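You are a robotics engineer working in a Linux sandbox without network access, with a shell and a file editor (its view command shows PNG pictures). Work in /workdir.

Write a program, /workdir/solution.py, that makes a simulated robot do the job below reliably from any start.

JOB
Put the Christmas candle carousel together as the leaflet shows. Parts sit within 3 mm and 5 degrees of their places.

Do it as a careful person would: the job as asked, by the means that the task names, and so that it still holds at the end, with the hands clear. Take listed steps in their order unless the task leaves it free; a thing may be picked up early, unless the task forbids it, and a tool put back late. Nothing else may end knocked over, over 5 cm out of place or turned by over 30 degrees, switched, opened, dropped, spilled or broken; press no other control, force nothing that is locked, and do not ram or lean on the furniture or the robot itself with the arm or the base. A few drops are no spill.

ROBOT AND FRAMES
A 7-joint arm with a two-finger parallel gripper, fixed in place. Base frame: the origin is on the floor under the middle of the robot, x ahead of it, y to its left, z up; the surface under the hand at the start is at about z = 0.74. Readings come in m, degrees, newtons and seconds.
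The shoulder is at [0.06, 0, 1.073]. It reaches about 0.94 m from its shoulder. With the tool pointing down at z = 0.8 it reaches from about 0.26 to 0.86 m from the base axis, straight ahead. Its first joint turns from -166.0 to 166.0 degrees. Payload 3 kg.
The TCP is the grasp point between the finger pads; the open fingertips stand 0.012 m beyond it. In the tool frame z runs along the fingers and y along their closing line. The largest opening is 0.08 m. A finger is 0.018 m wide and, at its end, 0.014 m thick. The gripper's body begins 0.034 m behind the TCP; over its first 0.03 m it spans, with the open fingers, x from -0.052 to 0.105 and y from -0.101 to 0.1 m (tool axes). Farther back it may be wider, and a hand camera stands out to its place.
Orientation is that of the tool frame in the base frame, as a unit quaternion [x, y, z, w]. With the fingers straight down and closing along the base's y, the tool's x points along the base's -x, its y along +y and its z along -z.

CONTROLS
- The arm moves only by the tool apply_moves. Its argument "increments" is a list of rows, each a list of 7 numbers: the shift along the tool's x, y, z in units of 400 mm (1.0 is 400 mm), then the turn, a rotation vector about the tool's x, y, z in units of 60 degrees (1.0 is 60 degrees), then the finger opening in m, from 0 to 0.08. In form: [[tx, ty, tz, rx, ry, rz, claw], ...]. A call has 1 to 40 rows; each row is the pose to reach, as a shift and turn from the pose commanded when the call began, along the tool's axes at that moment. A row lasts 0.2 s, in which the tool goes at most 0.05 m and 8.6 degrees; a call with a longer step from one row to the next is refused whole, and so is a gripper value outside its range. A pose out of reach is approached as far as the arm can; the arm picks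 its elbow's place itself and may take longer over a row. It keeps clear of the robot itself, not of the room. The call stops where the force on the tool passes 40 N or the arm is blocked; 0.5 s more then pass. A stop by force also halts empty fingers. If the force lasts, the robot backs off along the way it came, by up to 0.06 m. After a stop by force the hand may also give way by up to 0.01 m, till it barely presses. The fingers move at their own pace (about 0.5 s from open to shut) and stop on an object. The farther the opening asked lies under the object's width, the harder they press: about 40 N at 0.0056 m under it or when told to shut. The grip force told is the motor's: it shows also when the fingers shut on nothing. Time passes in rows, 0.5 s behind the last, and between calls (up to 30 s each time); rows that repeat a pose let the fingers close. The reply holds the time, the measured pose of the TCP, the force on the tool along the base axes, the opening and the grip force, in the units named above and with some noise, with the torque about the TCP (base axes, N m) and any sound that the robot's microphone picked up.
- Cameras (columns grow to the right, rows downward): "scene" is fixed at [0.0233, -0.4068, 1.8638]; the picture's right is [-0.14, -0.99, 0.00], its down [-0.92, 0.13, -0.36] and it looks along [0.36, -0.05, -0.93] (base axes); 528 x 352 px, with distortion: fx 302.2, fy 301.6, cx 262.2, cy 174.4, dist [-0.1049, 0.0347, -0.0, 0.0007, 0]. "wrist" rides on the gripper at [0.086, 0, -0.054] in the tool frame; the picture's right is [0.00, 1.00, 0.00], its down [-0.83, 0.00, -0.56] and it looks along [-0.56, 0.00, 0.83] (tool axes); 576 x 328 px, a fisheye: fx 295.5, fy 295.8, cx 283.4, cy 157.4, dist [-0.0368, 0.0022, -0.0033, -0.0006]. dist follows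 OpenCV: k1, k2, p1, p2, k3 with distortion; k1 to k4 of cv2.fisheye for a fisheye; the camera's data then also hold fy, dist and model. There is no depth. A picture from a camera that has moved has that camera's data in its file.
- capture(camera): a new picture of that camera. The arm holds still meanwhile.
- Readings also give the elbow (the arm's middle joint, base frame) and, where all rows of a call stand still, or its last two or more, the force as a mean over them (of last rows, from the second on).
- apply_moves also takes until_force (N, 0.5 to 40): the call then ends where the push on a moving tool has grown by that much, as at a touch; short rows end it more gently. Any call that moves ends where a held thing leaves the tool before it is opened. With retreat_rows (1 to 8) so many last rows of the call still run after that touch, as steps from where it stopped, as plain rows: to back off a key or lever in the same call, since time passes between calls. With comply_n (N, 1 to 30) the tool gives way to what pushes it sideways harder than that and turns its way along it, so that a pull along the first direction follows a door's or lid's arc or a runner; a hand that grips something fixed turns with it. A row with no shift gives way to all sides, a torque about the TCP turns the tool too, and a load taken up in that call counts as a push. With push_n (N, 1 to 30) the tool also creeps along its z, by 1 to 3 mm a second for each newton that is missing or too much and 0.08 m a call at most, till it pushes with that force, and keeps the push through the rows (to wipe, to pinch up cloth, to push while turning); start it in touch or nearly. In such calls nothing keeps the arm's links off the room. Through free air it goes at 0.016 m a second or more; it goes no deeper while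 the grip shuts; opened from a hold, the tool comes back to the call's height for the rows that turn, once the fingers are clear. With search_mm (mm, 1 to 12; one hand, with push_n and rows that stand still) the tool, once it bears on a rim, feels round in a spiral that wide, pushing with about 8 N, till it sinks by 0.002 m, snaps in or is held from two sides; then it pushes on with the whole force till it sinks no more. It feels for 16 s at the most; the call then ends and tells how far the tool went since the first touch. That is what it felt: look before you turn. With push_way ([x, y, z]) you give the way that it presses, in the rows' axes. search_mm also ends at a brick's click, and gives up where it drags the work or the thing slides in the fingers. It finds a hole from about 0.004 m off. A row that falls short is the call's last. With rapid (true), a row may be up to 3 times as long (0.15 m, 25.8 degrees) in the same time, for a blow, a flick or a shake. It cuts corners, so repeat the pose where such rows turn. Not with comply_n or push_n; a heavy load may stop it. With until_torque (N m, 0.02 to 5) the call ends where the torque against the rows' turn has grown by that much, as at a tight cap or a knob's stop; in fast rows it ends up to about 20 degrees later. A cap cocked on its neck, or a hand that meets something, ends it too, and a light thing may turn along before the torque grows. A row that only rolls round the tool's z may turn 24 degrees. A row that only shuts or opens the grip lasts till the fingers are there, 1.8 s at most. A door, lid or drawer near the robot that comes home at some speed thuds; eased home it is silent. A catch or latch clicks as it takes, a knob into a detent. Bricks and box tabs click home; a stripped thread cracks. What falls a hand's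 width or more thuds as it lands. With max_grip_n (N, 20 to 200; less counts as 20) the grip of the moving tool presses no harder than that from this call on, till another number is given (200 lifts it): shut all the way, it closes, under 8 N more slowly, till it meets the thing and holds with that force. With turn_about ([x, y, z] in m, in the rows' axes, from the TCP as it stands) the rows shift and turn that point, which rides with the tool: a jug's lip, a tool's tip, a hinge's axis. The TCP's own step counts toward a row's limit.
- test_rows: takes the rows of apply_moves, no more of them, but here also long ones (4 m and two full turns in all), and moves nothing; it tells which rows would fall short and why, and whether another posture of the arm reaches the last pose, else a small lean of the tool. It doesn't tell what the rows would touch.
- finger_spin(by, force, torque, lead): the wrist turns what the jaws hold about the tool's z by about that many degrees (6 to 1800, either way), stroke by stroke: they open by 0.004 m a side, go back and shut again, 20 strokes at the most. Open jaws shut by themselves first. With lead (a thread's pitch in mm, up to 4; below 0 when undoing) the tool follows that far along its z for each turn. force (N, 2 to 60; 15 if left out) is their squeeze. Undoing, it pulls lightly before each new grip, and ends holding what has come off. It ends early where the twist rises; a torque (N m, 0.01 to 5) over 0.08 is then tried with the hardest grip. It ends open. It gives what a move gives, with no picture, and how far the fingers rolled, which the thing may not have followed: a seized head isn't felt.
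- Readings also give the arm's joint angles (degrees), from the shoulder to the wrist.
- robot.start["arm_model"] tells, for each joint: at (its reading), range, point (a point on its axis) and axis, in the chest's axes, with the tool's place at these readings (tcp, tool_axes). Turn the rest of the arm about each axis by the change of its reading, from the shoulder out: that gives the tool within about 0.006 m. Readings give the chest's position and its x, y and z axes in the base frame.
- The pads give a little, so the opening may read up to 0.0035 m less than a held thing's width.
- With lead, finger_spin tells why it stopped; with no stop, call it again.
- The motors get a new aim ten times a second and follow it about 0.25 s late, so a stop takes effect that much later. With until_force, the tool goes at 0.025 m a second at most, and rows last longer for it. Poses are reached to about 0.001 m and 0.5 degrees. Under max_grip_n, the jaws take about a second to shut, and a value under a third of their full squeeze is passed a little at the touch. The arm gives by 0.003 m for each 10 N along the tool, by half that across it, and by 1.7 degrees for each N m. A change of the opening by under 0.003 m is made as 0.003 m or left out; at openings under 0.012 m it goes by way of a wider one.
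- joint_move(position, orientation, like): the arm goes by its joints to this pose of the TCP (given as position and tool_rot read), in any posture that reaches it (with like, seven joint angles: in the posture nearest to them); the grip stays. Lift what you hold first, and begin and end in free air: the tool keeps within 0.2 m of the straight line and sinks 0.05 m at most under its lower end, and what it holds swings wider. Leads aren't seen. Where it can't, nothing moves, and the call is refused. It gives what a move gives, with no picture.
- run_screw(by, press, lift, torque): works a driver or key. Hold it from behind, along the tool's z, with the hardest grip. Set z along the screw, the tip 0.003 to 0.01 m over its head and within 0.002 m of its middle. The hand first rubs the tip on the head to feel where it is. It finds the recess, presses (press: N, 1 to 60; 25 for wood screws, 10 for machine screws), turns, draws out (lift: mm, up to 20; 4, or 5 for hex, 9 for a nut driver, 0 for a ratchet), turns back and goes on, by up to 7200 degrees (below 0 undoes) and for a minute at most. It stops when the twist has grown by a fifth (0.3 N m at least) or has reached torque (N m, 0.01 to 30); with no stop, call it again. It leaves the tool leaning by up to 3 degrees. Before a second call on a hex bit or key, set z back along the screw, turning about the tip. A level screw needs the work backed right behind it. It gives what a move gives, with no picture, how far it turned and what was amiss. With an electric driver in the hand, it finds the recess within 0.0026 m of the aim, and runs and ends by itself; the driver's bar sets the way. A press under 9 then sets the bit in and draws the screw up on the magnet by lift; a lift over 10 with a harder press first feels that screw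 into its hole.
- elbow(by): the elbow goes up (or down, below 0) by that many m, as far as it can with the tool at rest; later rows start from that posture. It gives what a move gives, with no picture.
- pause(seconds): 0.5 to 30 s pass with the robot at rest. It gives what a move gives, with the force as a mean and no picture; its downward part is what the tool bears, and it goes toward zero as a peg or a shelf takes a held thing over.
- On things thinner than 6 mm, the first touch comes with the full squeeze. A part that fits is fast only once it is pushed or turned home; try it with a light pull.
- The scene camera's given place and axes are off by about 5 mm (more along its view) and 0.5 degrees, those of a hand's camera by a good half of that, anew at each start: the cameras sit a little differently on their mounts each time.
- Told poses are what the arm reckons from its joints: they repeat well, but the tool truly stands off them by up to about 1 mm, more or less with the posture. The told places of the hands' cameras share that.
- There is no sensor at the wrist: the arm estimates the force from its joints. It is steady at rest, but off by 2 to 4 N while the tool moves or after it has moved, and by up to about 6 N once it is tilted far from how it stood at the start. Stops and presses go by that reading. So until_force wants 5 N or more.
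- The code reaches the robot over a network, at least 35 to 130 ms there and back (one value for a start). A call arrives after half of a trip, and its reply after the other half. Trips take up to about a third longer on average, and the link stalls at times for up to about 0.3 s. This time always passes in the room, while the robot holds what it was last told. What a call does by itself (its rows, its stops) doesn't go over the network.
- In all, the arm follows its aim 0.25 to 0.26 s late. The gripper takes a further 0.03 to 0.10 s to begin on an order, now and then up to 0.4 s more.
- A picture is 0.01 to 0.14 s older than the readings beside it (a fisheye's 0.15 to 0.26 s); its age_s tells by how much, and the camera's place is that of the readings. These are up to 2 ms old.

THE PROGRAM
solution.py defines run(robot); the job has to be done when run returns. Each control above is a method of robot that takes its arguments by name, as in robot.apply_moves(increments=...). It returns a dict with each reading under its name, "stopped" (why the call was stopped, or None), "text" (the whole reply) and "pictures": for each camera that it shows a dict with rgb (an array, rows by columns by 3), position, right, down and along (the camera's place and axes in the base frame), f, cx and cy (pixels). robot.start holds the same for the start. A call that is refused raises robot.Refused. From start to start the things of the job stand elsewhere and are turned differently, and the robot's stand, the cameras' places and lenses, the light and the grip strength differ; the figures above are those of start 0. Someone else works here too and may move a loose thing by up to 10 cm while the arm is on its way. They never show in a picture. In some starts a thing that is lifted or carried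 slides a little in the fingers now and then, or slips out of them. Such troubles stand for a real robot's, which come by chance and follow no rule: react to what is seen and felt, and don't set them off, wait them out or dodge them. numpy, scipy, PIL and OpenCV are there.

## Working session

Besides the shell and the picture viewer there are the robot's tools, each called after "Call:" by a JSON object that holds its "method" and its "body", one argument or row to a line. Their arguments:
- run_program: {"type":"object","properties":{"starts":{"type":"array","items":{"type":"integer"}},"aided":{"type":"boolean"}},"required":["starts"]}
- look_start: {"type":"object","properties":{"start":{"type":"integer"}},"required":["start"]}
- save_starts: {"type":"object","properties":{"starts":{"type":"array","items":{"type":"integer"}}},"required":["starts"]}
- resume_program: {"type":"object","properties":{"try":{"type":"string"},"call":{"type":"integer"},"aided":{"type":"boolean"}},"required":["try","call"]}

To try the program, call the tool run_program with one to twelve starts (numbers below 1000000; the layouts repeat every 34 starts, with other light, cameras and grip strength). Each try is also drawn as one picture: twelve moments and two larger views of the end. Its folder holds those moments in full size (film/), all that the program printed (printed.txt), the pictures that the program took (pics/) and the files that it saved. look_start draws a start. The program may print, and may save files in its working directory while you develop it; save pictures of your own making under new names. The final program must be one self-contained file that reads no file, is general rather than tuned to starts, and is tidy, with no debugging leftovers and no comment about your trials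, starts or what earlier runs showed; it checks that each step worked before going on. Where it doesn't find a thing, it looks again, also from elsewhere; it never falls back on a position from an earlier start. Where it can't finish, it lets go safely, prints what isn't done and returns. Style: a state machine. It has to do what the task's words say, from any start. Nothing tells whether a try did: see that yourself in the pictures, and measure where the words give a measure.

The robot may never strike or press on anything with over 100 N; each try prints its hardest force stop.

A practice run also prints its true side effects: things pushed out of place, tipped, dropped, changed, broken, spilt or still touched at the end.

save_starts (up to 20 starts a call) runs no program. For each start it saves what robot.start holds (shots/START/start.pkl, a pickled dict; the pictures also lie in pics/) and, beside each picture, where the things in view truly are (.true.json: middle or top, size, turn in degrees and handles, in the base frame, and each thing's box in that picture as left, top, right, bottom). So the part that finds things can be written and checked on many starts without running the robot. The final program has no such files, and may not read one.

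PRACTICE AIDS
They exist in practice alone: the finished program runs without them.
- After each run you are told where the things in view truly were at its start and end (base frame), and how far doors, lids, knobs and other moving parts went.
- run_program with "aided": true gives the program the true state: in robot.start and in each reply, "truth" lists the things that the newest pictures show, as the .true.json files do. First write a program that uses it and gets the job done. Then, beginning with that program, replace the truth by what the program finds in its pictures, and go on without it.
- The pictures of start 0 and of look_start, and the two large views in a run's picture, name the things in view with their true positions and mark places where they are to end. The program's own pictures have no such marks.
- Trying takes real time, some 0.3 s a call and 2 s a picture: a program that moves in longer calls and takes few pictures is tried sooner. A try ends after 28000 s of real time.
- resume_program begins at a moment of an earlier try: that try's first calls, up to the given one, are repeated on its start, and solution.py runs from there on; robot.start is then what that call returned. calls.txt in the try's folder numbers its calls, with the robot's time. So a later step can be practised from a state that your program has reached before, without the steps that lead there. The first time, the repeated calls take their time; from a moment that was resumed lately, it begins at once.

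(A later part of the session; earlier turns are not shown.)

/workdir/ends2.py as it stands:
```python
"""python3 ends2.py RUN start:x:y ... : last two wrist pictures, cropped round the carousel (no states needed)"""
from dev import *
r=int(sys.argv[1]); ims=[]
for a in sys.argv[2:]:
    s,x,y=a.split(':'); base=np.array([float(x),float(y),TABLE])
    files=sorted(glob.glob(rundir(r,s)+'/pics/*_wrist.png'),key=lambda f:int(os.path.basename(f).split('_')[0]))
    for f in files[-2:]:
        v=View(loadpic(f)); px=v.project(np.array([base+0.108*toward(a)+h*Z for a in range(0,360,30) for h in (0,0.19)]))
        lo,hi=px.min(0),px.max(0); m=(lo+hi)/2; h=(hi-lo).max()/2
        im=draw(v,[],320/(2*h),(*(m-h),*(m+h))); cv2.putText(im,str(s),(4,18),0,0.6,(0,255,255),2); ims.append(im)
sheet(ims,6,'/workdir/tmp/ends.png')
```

Call:
{"method": "run_program", "body": {
  "starts": [182,183,184,185,186,187,188,189,190,191,192]
}}

```text
start 182: the program ran to its end; ended at 1225 s after 718 calls; force stops 0; side effects: none; picture: runs/037_start182/film.png
truly, at the start (base frame, m): carousel base middle [0.557, 0.332, 0.777], turned 50.0 degrees; carousel turntable middle [0.662, 0.08, 0.814], turned -37.0 degrees; snowman figure middle [0.545, 0.083, 0.766], turned 21.0 degrees; carol singer figure middle [0.646, -0.03, 0.769], turned 130.0 degrees; carol singer figure middle [0.873, 0.359, 0.769], turned 139.0 degrees; carousel post middle [0.747, 0.206, 0.805], turned -40.0 degrees; small candle middle [0.71, 0.164, 0.782], turned -40.0 degrees; carousel post middle [0.785, 0.174, 0.805], turned -40.0 degrees; small candle middle [0.749, 0.131, 0.782], turned -40.0 degrees; carousel post middle [0.823, 0.141, 0.805], turned -40.0 degrees; small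 candle middle [0.787, 0.099, 0.782], turned -40.0 degrees; carousel post middle [0.861, 0.109, 0.805], turned -40.0 degrees; small candle middle [0.825, 0.066, 0.782], turned -40.0 degrees; carousel cross middle [0.229, 0.516, 0.745], turned -44.0 degrees; fan hub middle [0.386, 0.409, 0.751], turned -23.0 degrees; fan vane middle [0.125, 0.644, 0.747], turned -119.0 degrees
truly, at the end (base frame, m): carousel base middle [0.557, 0.332, 0.777], turned 50.0 degrees; carousel turntable middle [0.557, 0.332, 0.836], turned -116.0 degrees; snowman figure middle [0.531, 0.346, 0.794], turned -174.0 degrees; carol singer figure middle [0.559, 0.303, 0.797], turned 50.0 degrees; carol singer figure middle [0.582, 0.349, 0.797], turned -42.0 degrees; carousel post middle [0.563, 0.271, 0.817], turned -101.0 degrees; small candle middle [0.504, 0.269, 0.794], turned -175.0 degrees; carousel post middle [0.619, 0.338, 0.817], turned -24.0 degrees; carousel post middle [0.552, 0.394, 0.817], turned 29.0 degrees; small candle middle [0.494, 0.386, 0.794], turned 108.0 degrees; carousel post middle [0.495, 0.327, 0.817], turned -61.0 degrees; small candle middle [0.61, 0.396, 0.794], turned -163.0 degrees; carousel cross middle [0.558, 0.333, 0.868], turned -130.0 degrees; fan hub middle [0.557, 0.332, 0.908], turned 46.0 degrees; fan vane middle [0.62, 0.317, 0.919], turned -14.0 degrees; fan vane middle [0.576, 0.27, 0.919], turned -74.0 degrees
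pick: stopped in row 6: the held thing left the tool; the commanded pose is now the measured one
recover: the hub has left the fingers

start 183: the program ran to its end; ended at 1451 s after 808 calls; force stops 0; side effects: none; picture: runs/037_start183/film.png
truly, at the start (base frame, m): carousel base middle [0.589, 0.367, 0.777], turned -54.0 degrees; carousel turntable middle [0.503, 0.062, 0.814], turned 52.0 degrees; snowman figure middle [0.353, 0.193, 0.766], turned 65.0 degrees; carol singer figure middle [0.621, 0.048, 0.769], turned -8.0 degrees; carol singer figure middle [0.747, 0.299, 0.769], turned -6.0 degrees; carousel post middle [0.693, 0.198, 0.805], turned -55.0 degrees; small candle middle [0.647, 0.166, 0.782], turned -55.0 degrees; carousel post middle [0.722, 0.157, 0.805], turned -55.0 degrees; small candle middle [0.676, 0.125, 0.782], turned -55.0 degrees; carousel post middle [0.75, 0.116, 0.805], turned -55.0 degrees; small candle middle [0.704, 0.084, 0.782], turned -55.0 degrees; carousel post middle [0.779, 0.074, 0.805], turned -55.0 degrees; small candle middle [0.732, 0.043, 0.782], turned -55.0 degrees; carousel cross middle [0.247, 0.465, 0.745], turned 134.0 degrees; fan hub middle [0.353, 0.344, 0.751], turned 5.0 degrees; fan vane middle [0.252, 0.74, 0.747], turned 58.0 degrees
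truly, at the end (base frame, m): carousel base middle [0.589, 0.367, 0.777], turned -54.0 degrees; carousel turntable middle [0.589, 0.367, 0.836], turned -158.0 degrees; carol singer figure middle [0.571, 0.343, 0.797], turned -32.0 degrees; carol singer figure middle [0.618, 0.363, 0.797], turned 6.0 degrees; carousel post middle [0.528, 0.377, 0.817], turned -40.0 degrees; small candle middle [0.541, 0.434, 0.794], turned 63.0 degrees; carousel post middle [0.58, 0.306, 0.817], turned 2.0 degrees; small candle middle [0.522, 0.319, 0.794], turned 171.0 degrees; carousel post middle [0.599, 0.428, 0.817], turned 19.0 degrees; small candle middle [0.656, 0.415, 0.794], turned 1.0 degrees; carousel post middle [0.65, 0.357, 0.817], turned -24.0 degrees; carousel cross middle [0.59, 0.367, 0.868], turned 36.0 degrees; fan hub middle [0.589, 0.367, 0.908], turned -23.0 degrees; fan vane middle [0.529, 0.393, 0.919], turned 157.0 degrees; fan vane middle [0.641, 0.406, 0.919], turned 37.0 degrees; fan vane middle [0.649, 0.341, 0.919], turned -23.0 degrees
pick: stopped in row 4: the held thing left the tool; the commanded pose is now the measured one
recover: the vane has left the fingers

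start 184: the program ran to its end; ended at 1139 s after 661 calls; force stops 0; side effects: none; picture: runs/037_start184/film.png
truly, at the start (base frame, m): carousel base middle [0.462, 0.388, 0.777], turned -58.0 degrees; carousel turntable middle [0.425, 0.146, 0.814], turned -66.0 degrees; snowman figure middle [0.362, 0.241, 0.766], turned -164.0 degrees; carol singer figure middle [0.536, -0.024, 0.769], turned -31.0 degrees; carol singer figure middle [0.541, 0.071, 0.769], turned -165.0 degrees; carousel post middle [0.673, 0.312, 0.805], turned -74.0 degrees; small candle middle [0.619, 0.297, 0.782], turned -74.0 degrees; carousel post middle [0.687, 0.264, 0.805], turned -74.0 degrees; small candle middle [0.633, 0.249, 0.782], turned -74.0 degrees; carousel post middle [0.7, 0.216, 0.805], turned -74.0 degrees; small candle middle [0.646, 0.201, 0.782], turned -74.0 degrees; carousel post middle [0.714, 0.168, 0.805], turned -74.0 degrees; small candle middle [0.66, 0.153, 0.782], turned -74.0 degrees; carousel cross middle [0.114, 0.512, 0.745], turned 124.0 degrees; fan hub middle [0.228, 0.414, 0.751], turned -122.0 degrees; fan vane middle [0.189, 0.727, 0.762], turned 45.0 degrees
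truly, at the end (base frame, m): carousel base middle [0.462, 0.388, 0.777], turned -58.0 degrees; carousel turntable middle [0.463, 0.389, 0.836], turned 156.0 degrees; snowman figure middle [0.433, 0.386, 0.794], turned 38.0 degrees; carol singer figure middle [0.48, 0.364, 0.797], turned -48.0 degrees; carol singer figure middle [0.475, 0.416, 0.797], turned -54.0 degrees; carousel post middle [0.449, 0.328, 0.817], turned 133.0 degrees; small candle middle [0.418, 0.459, 0.794], turned 2.0 degrees; carousel post middle [0.402, 0.402, 0.817], turned -8.0 degrees; small candle middle [0.393, 0.344, 0.794], turned -178.0 degrees; carousel post middle [0.476, 0.449, 0.817], turned -92.0 degrees; carousel post middle [0.523, 0.375, 0.817], turned -78.0 degrees; small candle middle [0.507, 0.319, 0.794], turned -132.0 degrees; carousel cross middle [0.463, 0.389, 0.868], turned 122.0 degrees; fan hub middle [0.463, 0.388, 0.908], turned -129.0 degrees; fan vane middle [0.398, 0.399, 0.919], turned 171.0 degrees; fan vane middle [0.421, 0.338, 0.919], turned -129.0 degrees

start 185: the program ran to its end; ended at 1195 s after 712 calls; force stops 0; side effects: none; picture: runs/037_start185/film.png
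truly, at the start (base frame, m): carousel base middle [0.484, 0.343, 0.777], turned -45.0 degrees; carousel turntable middle [0.535, 0.139, 0.814], turned 71.0 degrees; snowman figure middle [0.449, 0.065, 0.766], turned -21.0 degrees; carol singer figure middle [0.652, 0.046, 0.769], turned -59.0 degrees; carol singer figure middle [0.77, 0.011, 0.769], turned -156.0 degrees; carousel post middle [0.709, 0.278, 0.805], turned -48.0 degrees; small candle middle [0.667, 0.241, 0.782], turned -48.0 degrees; carousel post middle [0.742, 0.241, 0.805], turned -48.0 degrees; small candle middle [0.701, 0.203, 0.782], turned -48.0 degrees; carousel post middle [0.776, 0.204, 0.805], turned -48.0 degrees; small candle middle [0.734, 0.166, 0.782], turned -48.0 degrees; carousel post middle [0.809, 0.167, 0.805], turned -48.0 degrees; small candle middle [0.768, 0.129, 0.782], turned -48.0 degrees; carousel cross middle [0.091, 0.592, 0.745], turned -53.0 degrees; fan hub middle [0.38, 0.192, 0.751], turned -172.0 degrees; fan vane middle [0.324, 0.716, 0.753], turned -61.0 degrees
truly, at the end (base frame, m): carousel base middle [0.485, 0.343, 0.777], turned -45.0 degrees; carousel turntable middle [0.484, 0.343, 0.836], turned -96.0 degrees; snowman figure middle [0.455, 0.346, 0.794], turned 138.0 degrees; carol singer figure middle [0.502, 0.367, 0.797], turned 20.0 degrees; carousel post middle [0.423, 0.343, 0.817], turned -25.0 degrees; small candle middle [0.426, 0.402, 0.794], turned 87.0 degrees; carousel post middle [0.547, 0.343, 0.817], turned -62.0 degrees; small candle middle [0.425, 0.284, 0.794], turned -169.0 degrees; carousel post middle [0.485, 0.281, 0.817], turned -91.0 degrees; small candle middle [0.543, 0.284, 0.794], turned -74.0 degrees; carousel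 post middle [0.484, 0.405, 0.817], turned 16.0 degrees; small candle middle [0.543, 0.401, 0.794], turned 17.0 degrees; carousel cross middle [0.485, 0.343, 0.868], turned -135.0 degrees; fan hub middle [0.484, 0.343, 0.908], turned 176.0 degrees; fan vane middle [0.448, 0.289, 0.919], turned -124.0 degrees; fan vane middle [0.513, 0.285, 0.919], turned -64.0 degrees
approach: the turntable is not where it was

start 186: the program ran to its end; ended at 1411 s after 836 calls; force stops 0; side effects: none; picture: runs/037_start186/film.png
truly, at the start (base frame, m): carousel base middle [0.458, 0.231, 0.777], turned 149.0 degrees; carousel turntable middle [0.542, -0.006, 0.814], turned -152.0 degrees; snowman figure middle [0.737, -0.04, 0.766], turned -125.0 degrees; carol singer figure middle [0.608, 0.061, 0.769], turned 26.0 degrees; carol singer figure middle [0.357, 0.112, 0.769], turned 70.0 degrees; carousel post middle [0.666, 0.189, 0.805], turned -40.0 degrees; small candle middle [0.63, 0.146, 0.782], turned -40.0 degrees; carousel post middle [0.705, 0.157, 0.805], turned -40.0 degrees; small candle middle [0.669, 0.114, 0.782], turned -40.0 degrees; carousel post middle [0.743, 0.125, 0.805], turned -40.0 degrees; small candle middle [0.707, 0.082, 0.782], turned -40.0 degrees; carousel post middle [0.781, 0.093, 0.805], turned -40.0 degrees; small candle middle [0.745, 0.05, 0.782], turned -40.0 degrees; carousel cross middle [0.177, 0.444, 0.745], turned -43.0 degrees; fan hub middle [0.251, 0.189, 0.751], turned 95.0 degrees; fan vane middle [0.025, 0.518, 0.747], turned -109.0 degrees
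truly, at the end (base frame, m): carousel base middle [0.458, 0.232, 0.777], turned 149.0 degrees; carousel turntable middle [0.458, 0.232, 0.836], turned 120.0 degrees; snowman figure middle [0.458, 0.202, 0.794], turned -160.0 degrees; carol singer figure middle [0.484, 0.247, 0.797], turned 70.0 degrees; carousel post middle [0.398, 0.216, 0.817], turned 111.0 degrees; small candle middle [0.415, 0.16, 0.794], turned -153.0 degrees; carousel post middle [0.474, 0.171, 0.817], turned -84.0 degrees; small candle middle [0.388, 0.274, 0.794], turned 118.0 degrees; carousel post middle [0.444, 0.292, 0.817], turned 29.0 degrees; small candle middle [0.501, 0.302, 0.794], turned 15.0 degrees; carousel post middle [0.519, 0.247, 0.817], turned 7.0 degrees; carousel cross middle [0.459, 0.232, 0.868], turned -31.0 degrees; fan hub middle [0.458, 0.232, 0.908], turned 31.0 degrees; fan vane middle [0.402, 0.198, 0.919], turned -149.0 degrees; fan vane middle [0.457, 0.297, 0.919], turned 91.0 degrees; fan vane middle [0.514, 0.265, 0.919], turned 31.0 degrees
pick: stopped in row 3: the held thing left the tool; the commanded pose is now the measured one
recover: the singer has left the fingers

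start 187: the program ran to its end; ended at 1174 s after 687 calls; force stops 0; side effects: none; picture: runs/037_start187/film.png
truly, at the start (base frame, m): carousel base middle [0.482, 0.36, 0.777], turned -46.0 degrees; carousel turntable middle [0.526, 0.119, 0.814], turned 155.0 degrees; snowman figure middle [0.628, 0.146, 0.766], turned -136.0 degrees; carol singer figure middle [0.4, 0.206, 0.769], turned 172.0 degrees; carol singer figure middle [0.689, 0.031, 0.769], turned 83.0 degrees; carousel post middle [0.699, 0.318, 0.805], turned -64.0 degrees; small candle middle [0.649, 0.293, 0.782], turned -64.0 degrees; carousel post middle [0.721, 0.273, 0.805], turned -64.0 degrees; small candle middle [0.671, 0.248, 0.782], turned -64.0 degrees; carousel post middle [0.743, 0.228, 0.805], turned -64.0 degrees; small candle middle [0.693, 0.203, 0.782], turned -64.0 degrees; carousel post middle [0.766, 0.184, 0.805], turned -64.0 degrees; small candle middle [0.715, 0.159, 0.782], turned -64.0 degrees; carousel cross middle [0.13, 0.572, 0.745], turned 154.0 degrees; fan hub middle [0.305, 0.263, 0.751], turned 27.0 degrees; fan vane middle [0.215, 0.834, 0.747], turned -122.0 degrees
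truly, at the end (base frame, m): carousel base middle [0.482, 0.36, 0.777], turned -46.0 degrees; carousel turntable middle [0.482, 0.36, 0.836], turned 32.0 degrees; snowman figure middle [0.496, 0.386, 0.794], turned 5.0 degrees; carol singer figure middle [0.497, 0.335, 0.797], turned 36.0 degrees; carousel post middle [0.481, 0.298, 0.817], turned -154.0 degrees; small candle middle [0.424, 0.42, 0.794], turned 59.0 degrees; carousel post middle [0.42, 0.362, 0.817], turned 110.0 degrees; small candle middle [0.422, 0.303, 0.794], turned -173.0 degrees; small candle middle [0.539, 0.301, 0.794], turned -82.0 degrees; carousel post middle [0.483, 0.422, 0.817], turned 23.0 degrees; carousel cross middle [0.483, 0.36, 0.868], turned 44.0 degrees; fan hub middle [0.481, 0.36, 0.908], turned 46.0 degrees; fan vane middle [0.545, 0.344, 0.919], turned -14.0 degrees; fan vane middle [0.527, 0.407, 0.919], turned 46.0 degrees; fan vane middle [0.464, 0.423, 0.919], turned 106.0 degrees; fan vane middle [0.418, 0.377, 0.919], turned 166.0 degrees

start 188: the program ran to its end; ended at 1863 s after 1076 calls; force stops 0; side effects: none; picture: runs/037_start188/film.png
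truly, at the start (base frame, m): carousel base middle [0.506, 0.28, 0.777], turned -49.0 degrees; carousel turntable middle [0.591, 0.011, 0.814], turned 147.0 degrees; snowman figure middle [0.854, 0.014, 0.766], turned -35.0 degrees; carol singer figure middle [0.644, -0.078, 0.769], turned 157.0 degrees; carol singer figure middle [0.786, 0.227, 0.769], turned 68.0 degrees; carousel post middle [0.679, 0.181, 0.805], turned -38.0 degrees; small candle middle [0.644, 0.137, 0.782], turned -38.0 degrees; carousel post middle [0.718, 0.15, 0.805], turned -38.0 degrees; small candle middle [0.683, 0.106, 0.782], turned -38.0 degrees; carousel post middle [0.757, 0.119, 0.805], turned -38.0 degrees; small candle middle [0.723, 0.075, 0.782], turned -38.0 degrees; carousel post middle [0.797, 0.088, 0.805], turned -38.0 degrees; small candle middle [0.762, 0.044, 0.782], turned -38.0 degrees; carousel cross middle [0.113, 0.465, 0.745], turned -85.0 degrees; fan hub middle [0.193, 0.329, 0.751], turned -157.0 degrees; fan vane middle [0.348, 0.648, 0.747], turned 141.0 degrees
truly, at the end (base frame, m): carousel base middle [0.506, 0.28, 0.777], turned -49.0 degrees; carousel turntable middle [0.506, 0.28, 0.836], turned 28.0 degrees; snowman figure middle [0.476, 0.281, 0.794], turned -99.0 degrees; carol singer figure middle [0.522, 0.306, 0.797], turned 98.0 degrees; carousel post middle [0.502, 0.218, 0.817], turned -119.0 degrees; small candle middle [0.452, 0.343, 0.794], turned 70.0 degrees; carousel post middle [0.444, 0.285, 0.817], turned 169.0 degrees; small candle middle [0.443, 0.227, 0.794], turned -175.0 degrees; carousel post middle [0.511, 0.342, 0.817], turned 6.0 degrees; carousel post middle [0.568, 0.276, 0.817], turned -8.0 degrees; small candle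 middle [0.569, 0.335, 0.794], turned 26.0 degrees; carousel cross middle [0.507, 0.281, 0.868], turned -139.0 degrees; fan hub middle [0.506, 0.28, 0.908], turned 163.0 degrees; fan vane middle [0.459, 0.236, 0.919], turned -137.0 degrees; fan vane middle [0.521, 0.217, 0.919], turned -77.0 degrees; fan vane middle [0.554, 0.325, 0.919], turned 43.0 degrees
pick: stopped in row 6: the held thing left the tool; the commanded pose is now the measured one
recover: the singer has left the fingers
pick: the post has left the fingers
pick: stopped in row 5: the held thing left the tool; the commanded pose is now the measured one
recover: the singer has left the fingers

start 189: the program ran to its end; ended at 1174 s after 673 calls; force stops 0; side effects: none; picture: runs/037_start189/film.png
truly, at the start (base frame, m): carousel base middle [0.469, 0.397, 0.777], turned 131.0 degrees; carousel turntable middle [0.505, -0.011, 0.814], turned 172.0 degrees; snowman figure middle [0.378, 0.191, 0.766], turned 75.0 degrees; carol singer figure middle [0.805, 0.163, 0.769], turned 130.0 degrees; carol singer figure middle [0.577, 0.062, 0.769], turned -139.0 degrees; carousel post middle [0.649, 0.318, 0.805], turned -43.0 degrees; small candle middle [0.611, 0.277, 0.782], turned -43.0 degrees; carousel post middle [0.686, 0.284, 0.805], turned -43.0 degrees; small candle middle [0.648, 0.243, 0.782], turned -43.0 degrees; carousel post middle [0.723, 0.25, 0.805], turned -43.0 degrees; small candle middle [0.685, 0.209, 0.782], turned -43.0 degrees; carousel post middle [0.759, 0.216, 0.805], turned -43.0 degrees; small candle middle [0.721, 0.175, 0.782], turned -43.0 degrees; carousel cross middle [0.131, 0.489, 0.745], turned -40.0 degrees; fan hub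 middle [0.452, 0.107, 0.751], turned -48.0 degrees; fan vane middle [0.031, 0.654, 0.747], turned 28.0 degrees
truly, at the end (base frame, m): carousel base middle [0.469, 0.397, 0.777], turned 131.0 degrees; carousel turntable middle [0.469, 0.397, 0.836], turned 39.0 degrees; snowman figure middle [0.48, 0.425, 0.794], turned 103.0 degrees; carousel post middle [0.465, 0.336, 0.817], turned -26.0 degrees; small candle middle [0.414, 0.46, 0.794], turned 49.0 degrees; carousel post middle [0.407, 0.402, 0.817], turned 176.0 degrees; small candle middle [0.406, 0.343, 0.794], turned -173.0 degrees; carousel post middle [0.473, 0.459, 0.817], turned 11.0 degrees; small candle middle [0.523, 0.335, 0.794], turned -94.0 degrees; carousel cross middle [0.469, 0.398, 0.868], turned 41.0 degrees; fan hub middle [0.469, 0.397, 0.908], turned -4.0 degrees; fan vane middle [0.433, 0.343, 0.919], turned -124.0 degrees; fan vane middle [0.505, 0.451, 0.919], turned 56.0 degrees; fan vane middle [0.404, 0.402, 0.919], turned 176.0 degrees; fan vane middle [0.534, 0.393, 0.919], turned -4.0 degrees; fan vane middle [0.498, 0.339, 0.919], turned -64.0 degrees
align: the singer or its seat has turned

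start 190: the program ran to its end; ended at 1283 s after 753 calls; force stops 0; side effects: none; picture: runs/037_start190/film.png
truly, at the start (base frame, m): carousel base middle [0.484, 0.414, 0.777], turned -45.0 degrees; carousel turntable middle [0.52, 0.183, 0.814], turned -38.0 degrees; snowman figure middle [0.57, 0.26, 0.766], turned 42.0 degrees; carol singer figure middle [0.775, 0.313, 0.769], turned -118.0 degrees; carol singer figure middle [0.901, 0.265, 0.769], turned 174.0 degrees; carousel post middle [0.67, 0.338, 0.805], turned -45.0 degrees; small candle middle [0.631, 0.298, 0.782], turned -45.0 degrees; carousel post middle [0.706, 0.302, 0.805], turned -45.0 degrees; small candle middle [0.666, 0.263, 0.782], turned -45.0 degrees; carousel post middle [0.741, 0.267, 0.805], turned -45.0 degrees; small candle middle [0.701, 0.228, 0.782], turned -45.0 degrees; carousel post middle [0.776, 0.232, 0.805], turned -45.0 degrees; small candle middle [0.737, 0.192, 0.782], turned -45.0 degrees; carousel cross middle [0.131, 0.57, 0.745], turned -60.0 degrees; fan hub middle [0.392, 0.685, 0.751], turned -46.0 degrees; fan vane middle [0.254, 0.829, 0.747], turned 106.0 degrees
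truly, at the end (base frame, m): carousel base middle [0.484, 0.414, 0.777], turned -45.0 degrees; carousel turntable middle [0.484, 0.414, 0.836], turned -90.0 degrees; snowman figure middle [0.499, 0.388, 0.794], turned 87.0 degrees; carol singer figure middle [0.499, 0.439, 0.797], turned -29.0 degrees; carousel post middle [0.485, 0.351, 0.817], turned -135.0 degrees; small candle middle [0.425, 0.473, 0.794], turned -120.0 degrees; carousel post middle [0.547, 0.414, 0.817], turned -72.0 degrees; small candle middle [0.426, 0.355, 0.794], turned -172.0 degrees; carousel post middle [0.422, 0.414, 0.817], turned 22.0 degrees; carousel post middle [0.485, 0.476, 0.817], turned -8.0 degrees; small candle middle [0.544, 0.472, 0.794], turned 5.0 degrees; carousel cross middle [0.485, 0.414, 0.868], turned -135.0 degrees; fan hub middle [0.485, 0.413, 0.908], turned -13.0 degrees; fan vane middle [0.44, 0.366, 0.919], turned -133.0 degrees; fan vane middle [0.548, 0.399, 0.919], turned -13.0 degrees; fan vane middle [0.529, 0.461, 0.919], turned 47.0 degrees

start 191: the program ran to its end; ended at 1263 s after 722 calls; force stops 0; side effects: none; picture: runs/037_start191/film.png
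truly, at the start (base frame, m): carousel base middle [0.414, 0.343, 0.777], turned -45.0 degrees; carousel turntable middle [0.452, 0.117, 0.814], turned 71.0 degrees; snowman figure middle [0.557, 0.042, 0.766], turned 25.0 degrees; carol singer figure middle [0.694, 0.015, 0.769], turned -35.0 degrees; carol singer figure middle [0.733, 0.384, 0.769], turned 95.0 degrees; carousel post middle [0.552, 0.242, 0.805], turned -41.0 degrees; small candle middle [0.515, 0.2, 0.782], turned -41.0 degrees; carousel post middle [0.589, 0.209, 0.805], turned -41.0 degrees; small candle middle [0.552, 0.167, 0.782], turned -41.0 degrees; carousel post middle [0.627, 0.176, 0.805], turned -41.0 degrees; small candle middle [0.59, 0.134, 0.782], turned -41.0 degrees; carousel post middle [0.664, 0.143, 0.805], turned -41.0 degrees; small candle middle [0.627, 0.101, 0.782], turned -41.0 degrees; carousel cross middle [0.078, 0.547, 0.745], turned -27.0 degrees; fan hub middle [0.251, 0.286, 0.751], turned -129.0 degrees; fan vane middle [0.154, 0.691, 0.762], turned 45.0 degrees
truly, at the end (base frame, m): carousel base middle [0.414, 0.343, 0.777], turned -45.0 degrees; carousel turntable middle [0.413, 0.343, 0.836], turned -90.0 degrees; snowman figure middle [0.428, 0.317, 0.794], turned 46.0 degrees; carol singer figure middle [0.428, 0.369, 0.797], turned -159.0 degrees; carousel post middle [0.414, 0.281, 0.817], turned -135.0 degrees; small candle middle [0.355, 0.284, 0.794], turned 16.0 degrees; carousel post middle [0.352, 0.343, 0.817], turned 106.0 degrees; small candle middle [0.355, 0.402, 0.794], turned 82.0 degrees; carousel post middle [0.414, 0.405, 0.817], turned 27.0 degrees; small candle middle [0.472, 0.401, 0.794], turned 9.0 degrees; carousel cross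 middle [0.414, 0.343, 0.868], turned -135.0 degrees; fan hub middle [0.413, 0.343, 0.908], turned -134.0 degrees; fan vane middle [0.35, 0.358, 0.919], turned 166.0 degrees; fan vane middle [0.368, 0.296, 0.919], turned -134.0 degrees; fan vane middle [0.458, 0.39, 0.919], turned 46.0 degrees; fan vane middle [0.477, 0.328, 0.919], turned -14.0 degrees

start 192: the program ran to its end; ended at 1225 s after 703 calls; force stops 0; side effects: none; picture: runs/037_start192/film.png
truly, at the start (base frame, m): carousel base middle [0.451, 0.373, 0.777], turned -36.0 degrees; carousel turntable middle [0.508, 0.148, 0.814], turned -91.0 degrees; snowman figure middle [0.611, 0.011, 0.766], turned -34.0 degrees; carol singer figure middle [0.336, 0.21, 0.769], turned 139.0 degrees; carol singer figure middle [0.719, -0.029, 0.769], turned -15.0 degrees; carousel post middle [0.626, 0.262, 0.805], turned -11.0 degrees; small candle middle [0.615, 0.207, 0.782], turned -11.0 degrees; carousel post middle [0.675, 0.252, 0.805], turned -11.0 degrees; small candle middle [0.664, 0.197, 0.782], turned -11.0 degrees; carousel post middle [0.724, 0.242, 0.805], turned -11.0 degrees; small candle middle [0.713, 0.187, 0.782], turned -11.0 degrees; carousel post middle [0.773, 0.232, 0.805], turned -11.0 degrees; small candle middle [0.762, 0.177, 0.782], turned -11.0 degrees; carousel cross middle [0.099, 0.509, 0.745], turned -58.0 degrees; fan hub middle [0.253, 0.25, 0.751], turned 74.0 degrees; fan vane middle [0.259, 0.805, 0.747], turned -170.0 degrees
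truly, at the end (base frame, m): carousel base middle [0.451, 0.373, 0.777], turned -36.0 degrees; carousel turntable middle [0.451, 0.373, 0.836], turned 144.0 degrees; snowman figure middle [0.463, 0.346, 0.794], turned -127.0 degrees; carol singer figure middle [0.468, 0.397, 0.797], turned -165.0 degrees; carousel post middle [0.39, 0.364, 0.817], turned 124.0 degrees; small candle middle [0.384, 0.423, 0.794], turned 129.0 degrees; carousel post middle [0.461, 0.312, 0.817], turned -84.0 degrees; small candle middle [0.402, 0.306, 0.794], turned -141.0 degrees; carousel post middle [0.441, 0.435, 0.817], turned 39.0 degrees; carousel post middle [0.512, 0.383, 0.817], turned 4.0 degrees; carousel cross middle [0.452, 0.373, 0.868], turned -126.0 degrees; fan hub middle [0.451, 0.373, 0.908], turned 54.0 degrees; fan vane middle [0.515, 0.367, 0.919], turned -6.0 degrees; fan vane middle [0.489, 0.426, 0.919], turned 54.0 degrees; fan vane middle [0.424, 0.433, 0.919], turned 114.0 degrees; fan vane middle [0.386, 0.38, 0.919], turned 174.0 degrees
approach: the vane is not where it was
```

```bash
cd /workdir && python3 ends2.py 37 182:0.557:0.332 183:0.589:0.367 184:0.462:0.388 185:0.485:0.343 186:0.458:0.232 187:0.482:0.36 188:0.506:0.28 189:0.469:0.397 190:0.484:0.414 191:0.414:0.343 192:0.451:0.373 && echo ok
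```

```text
ok
```

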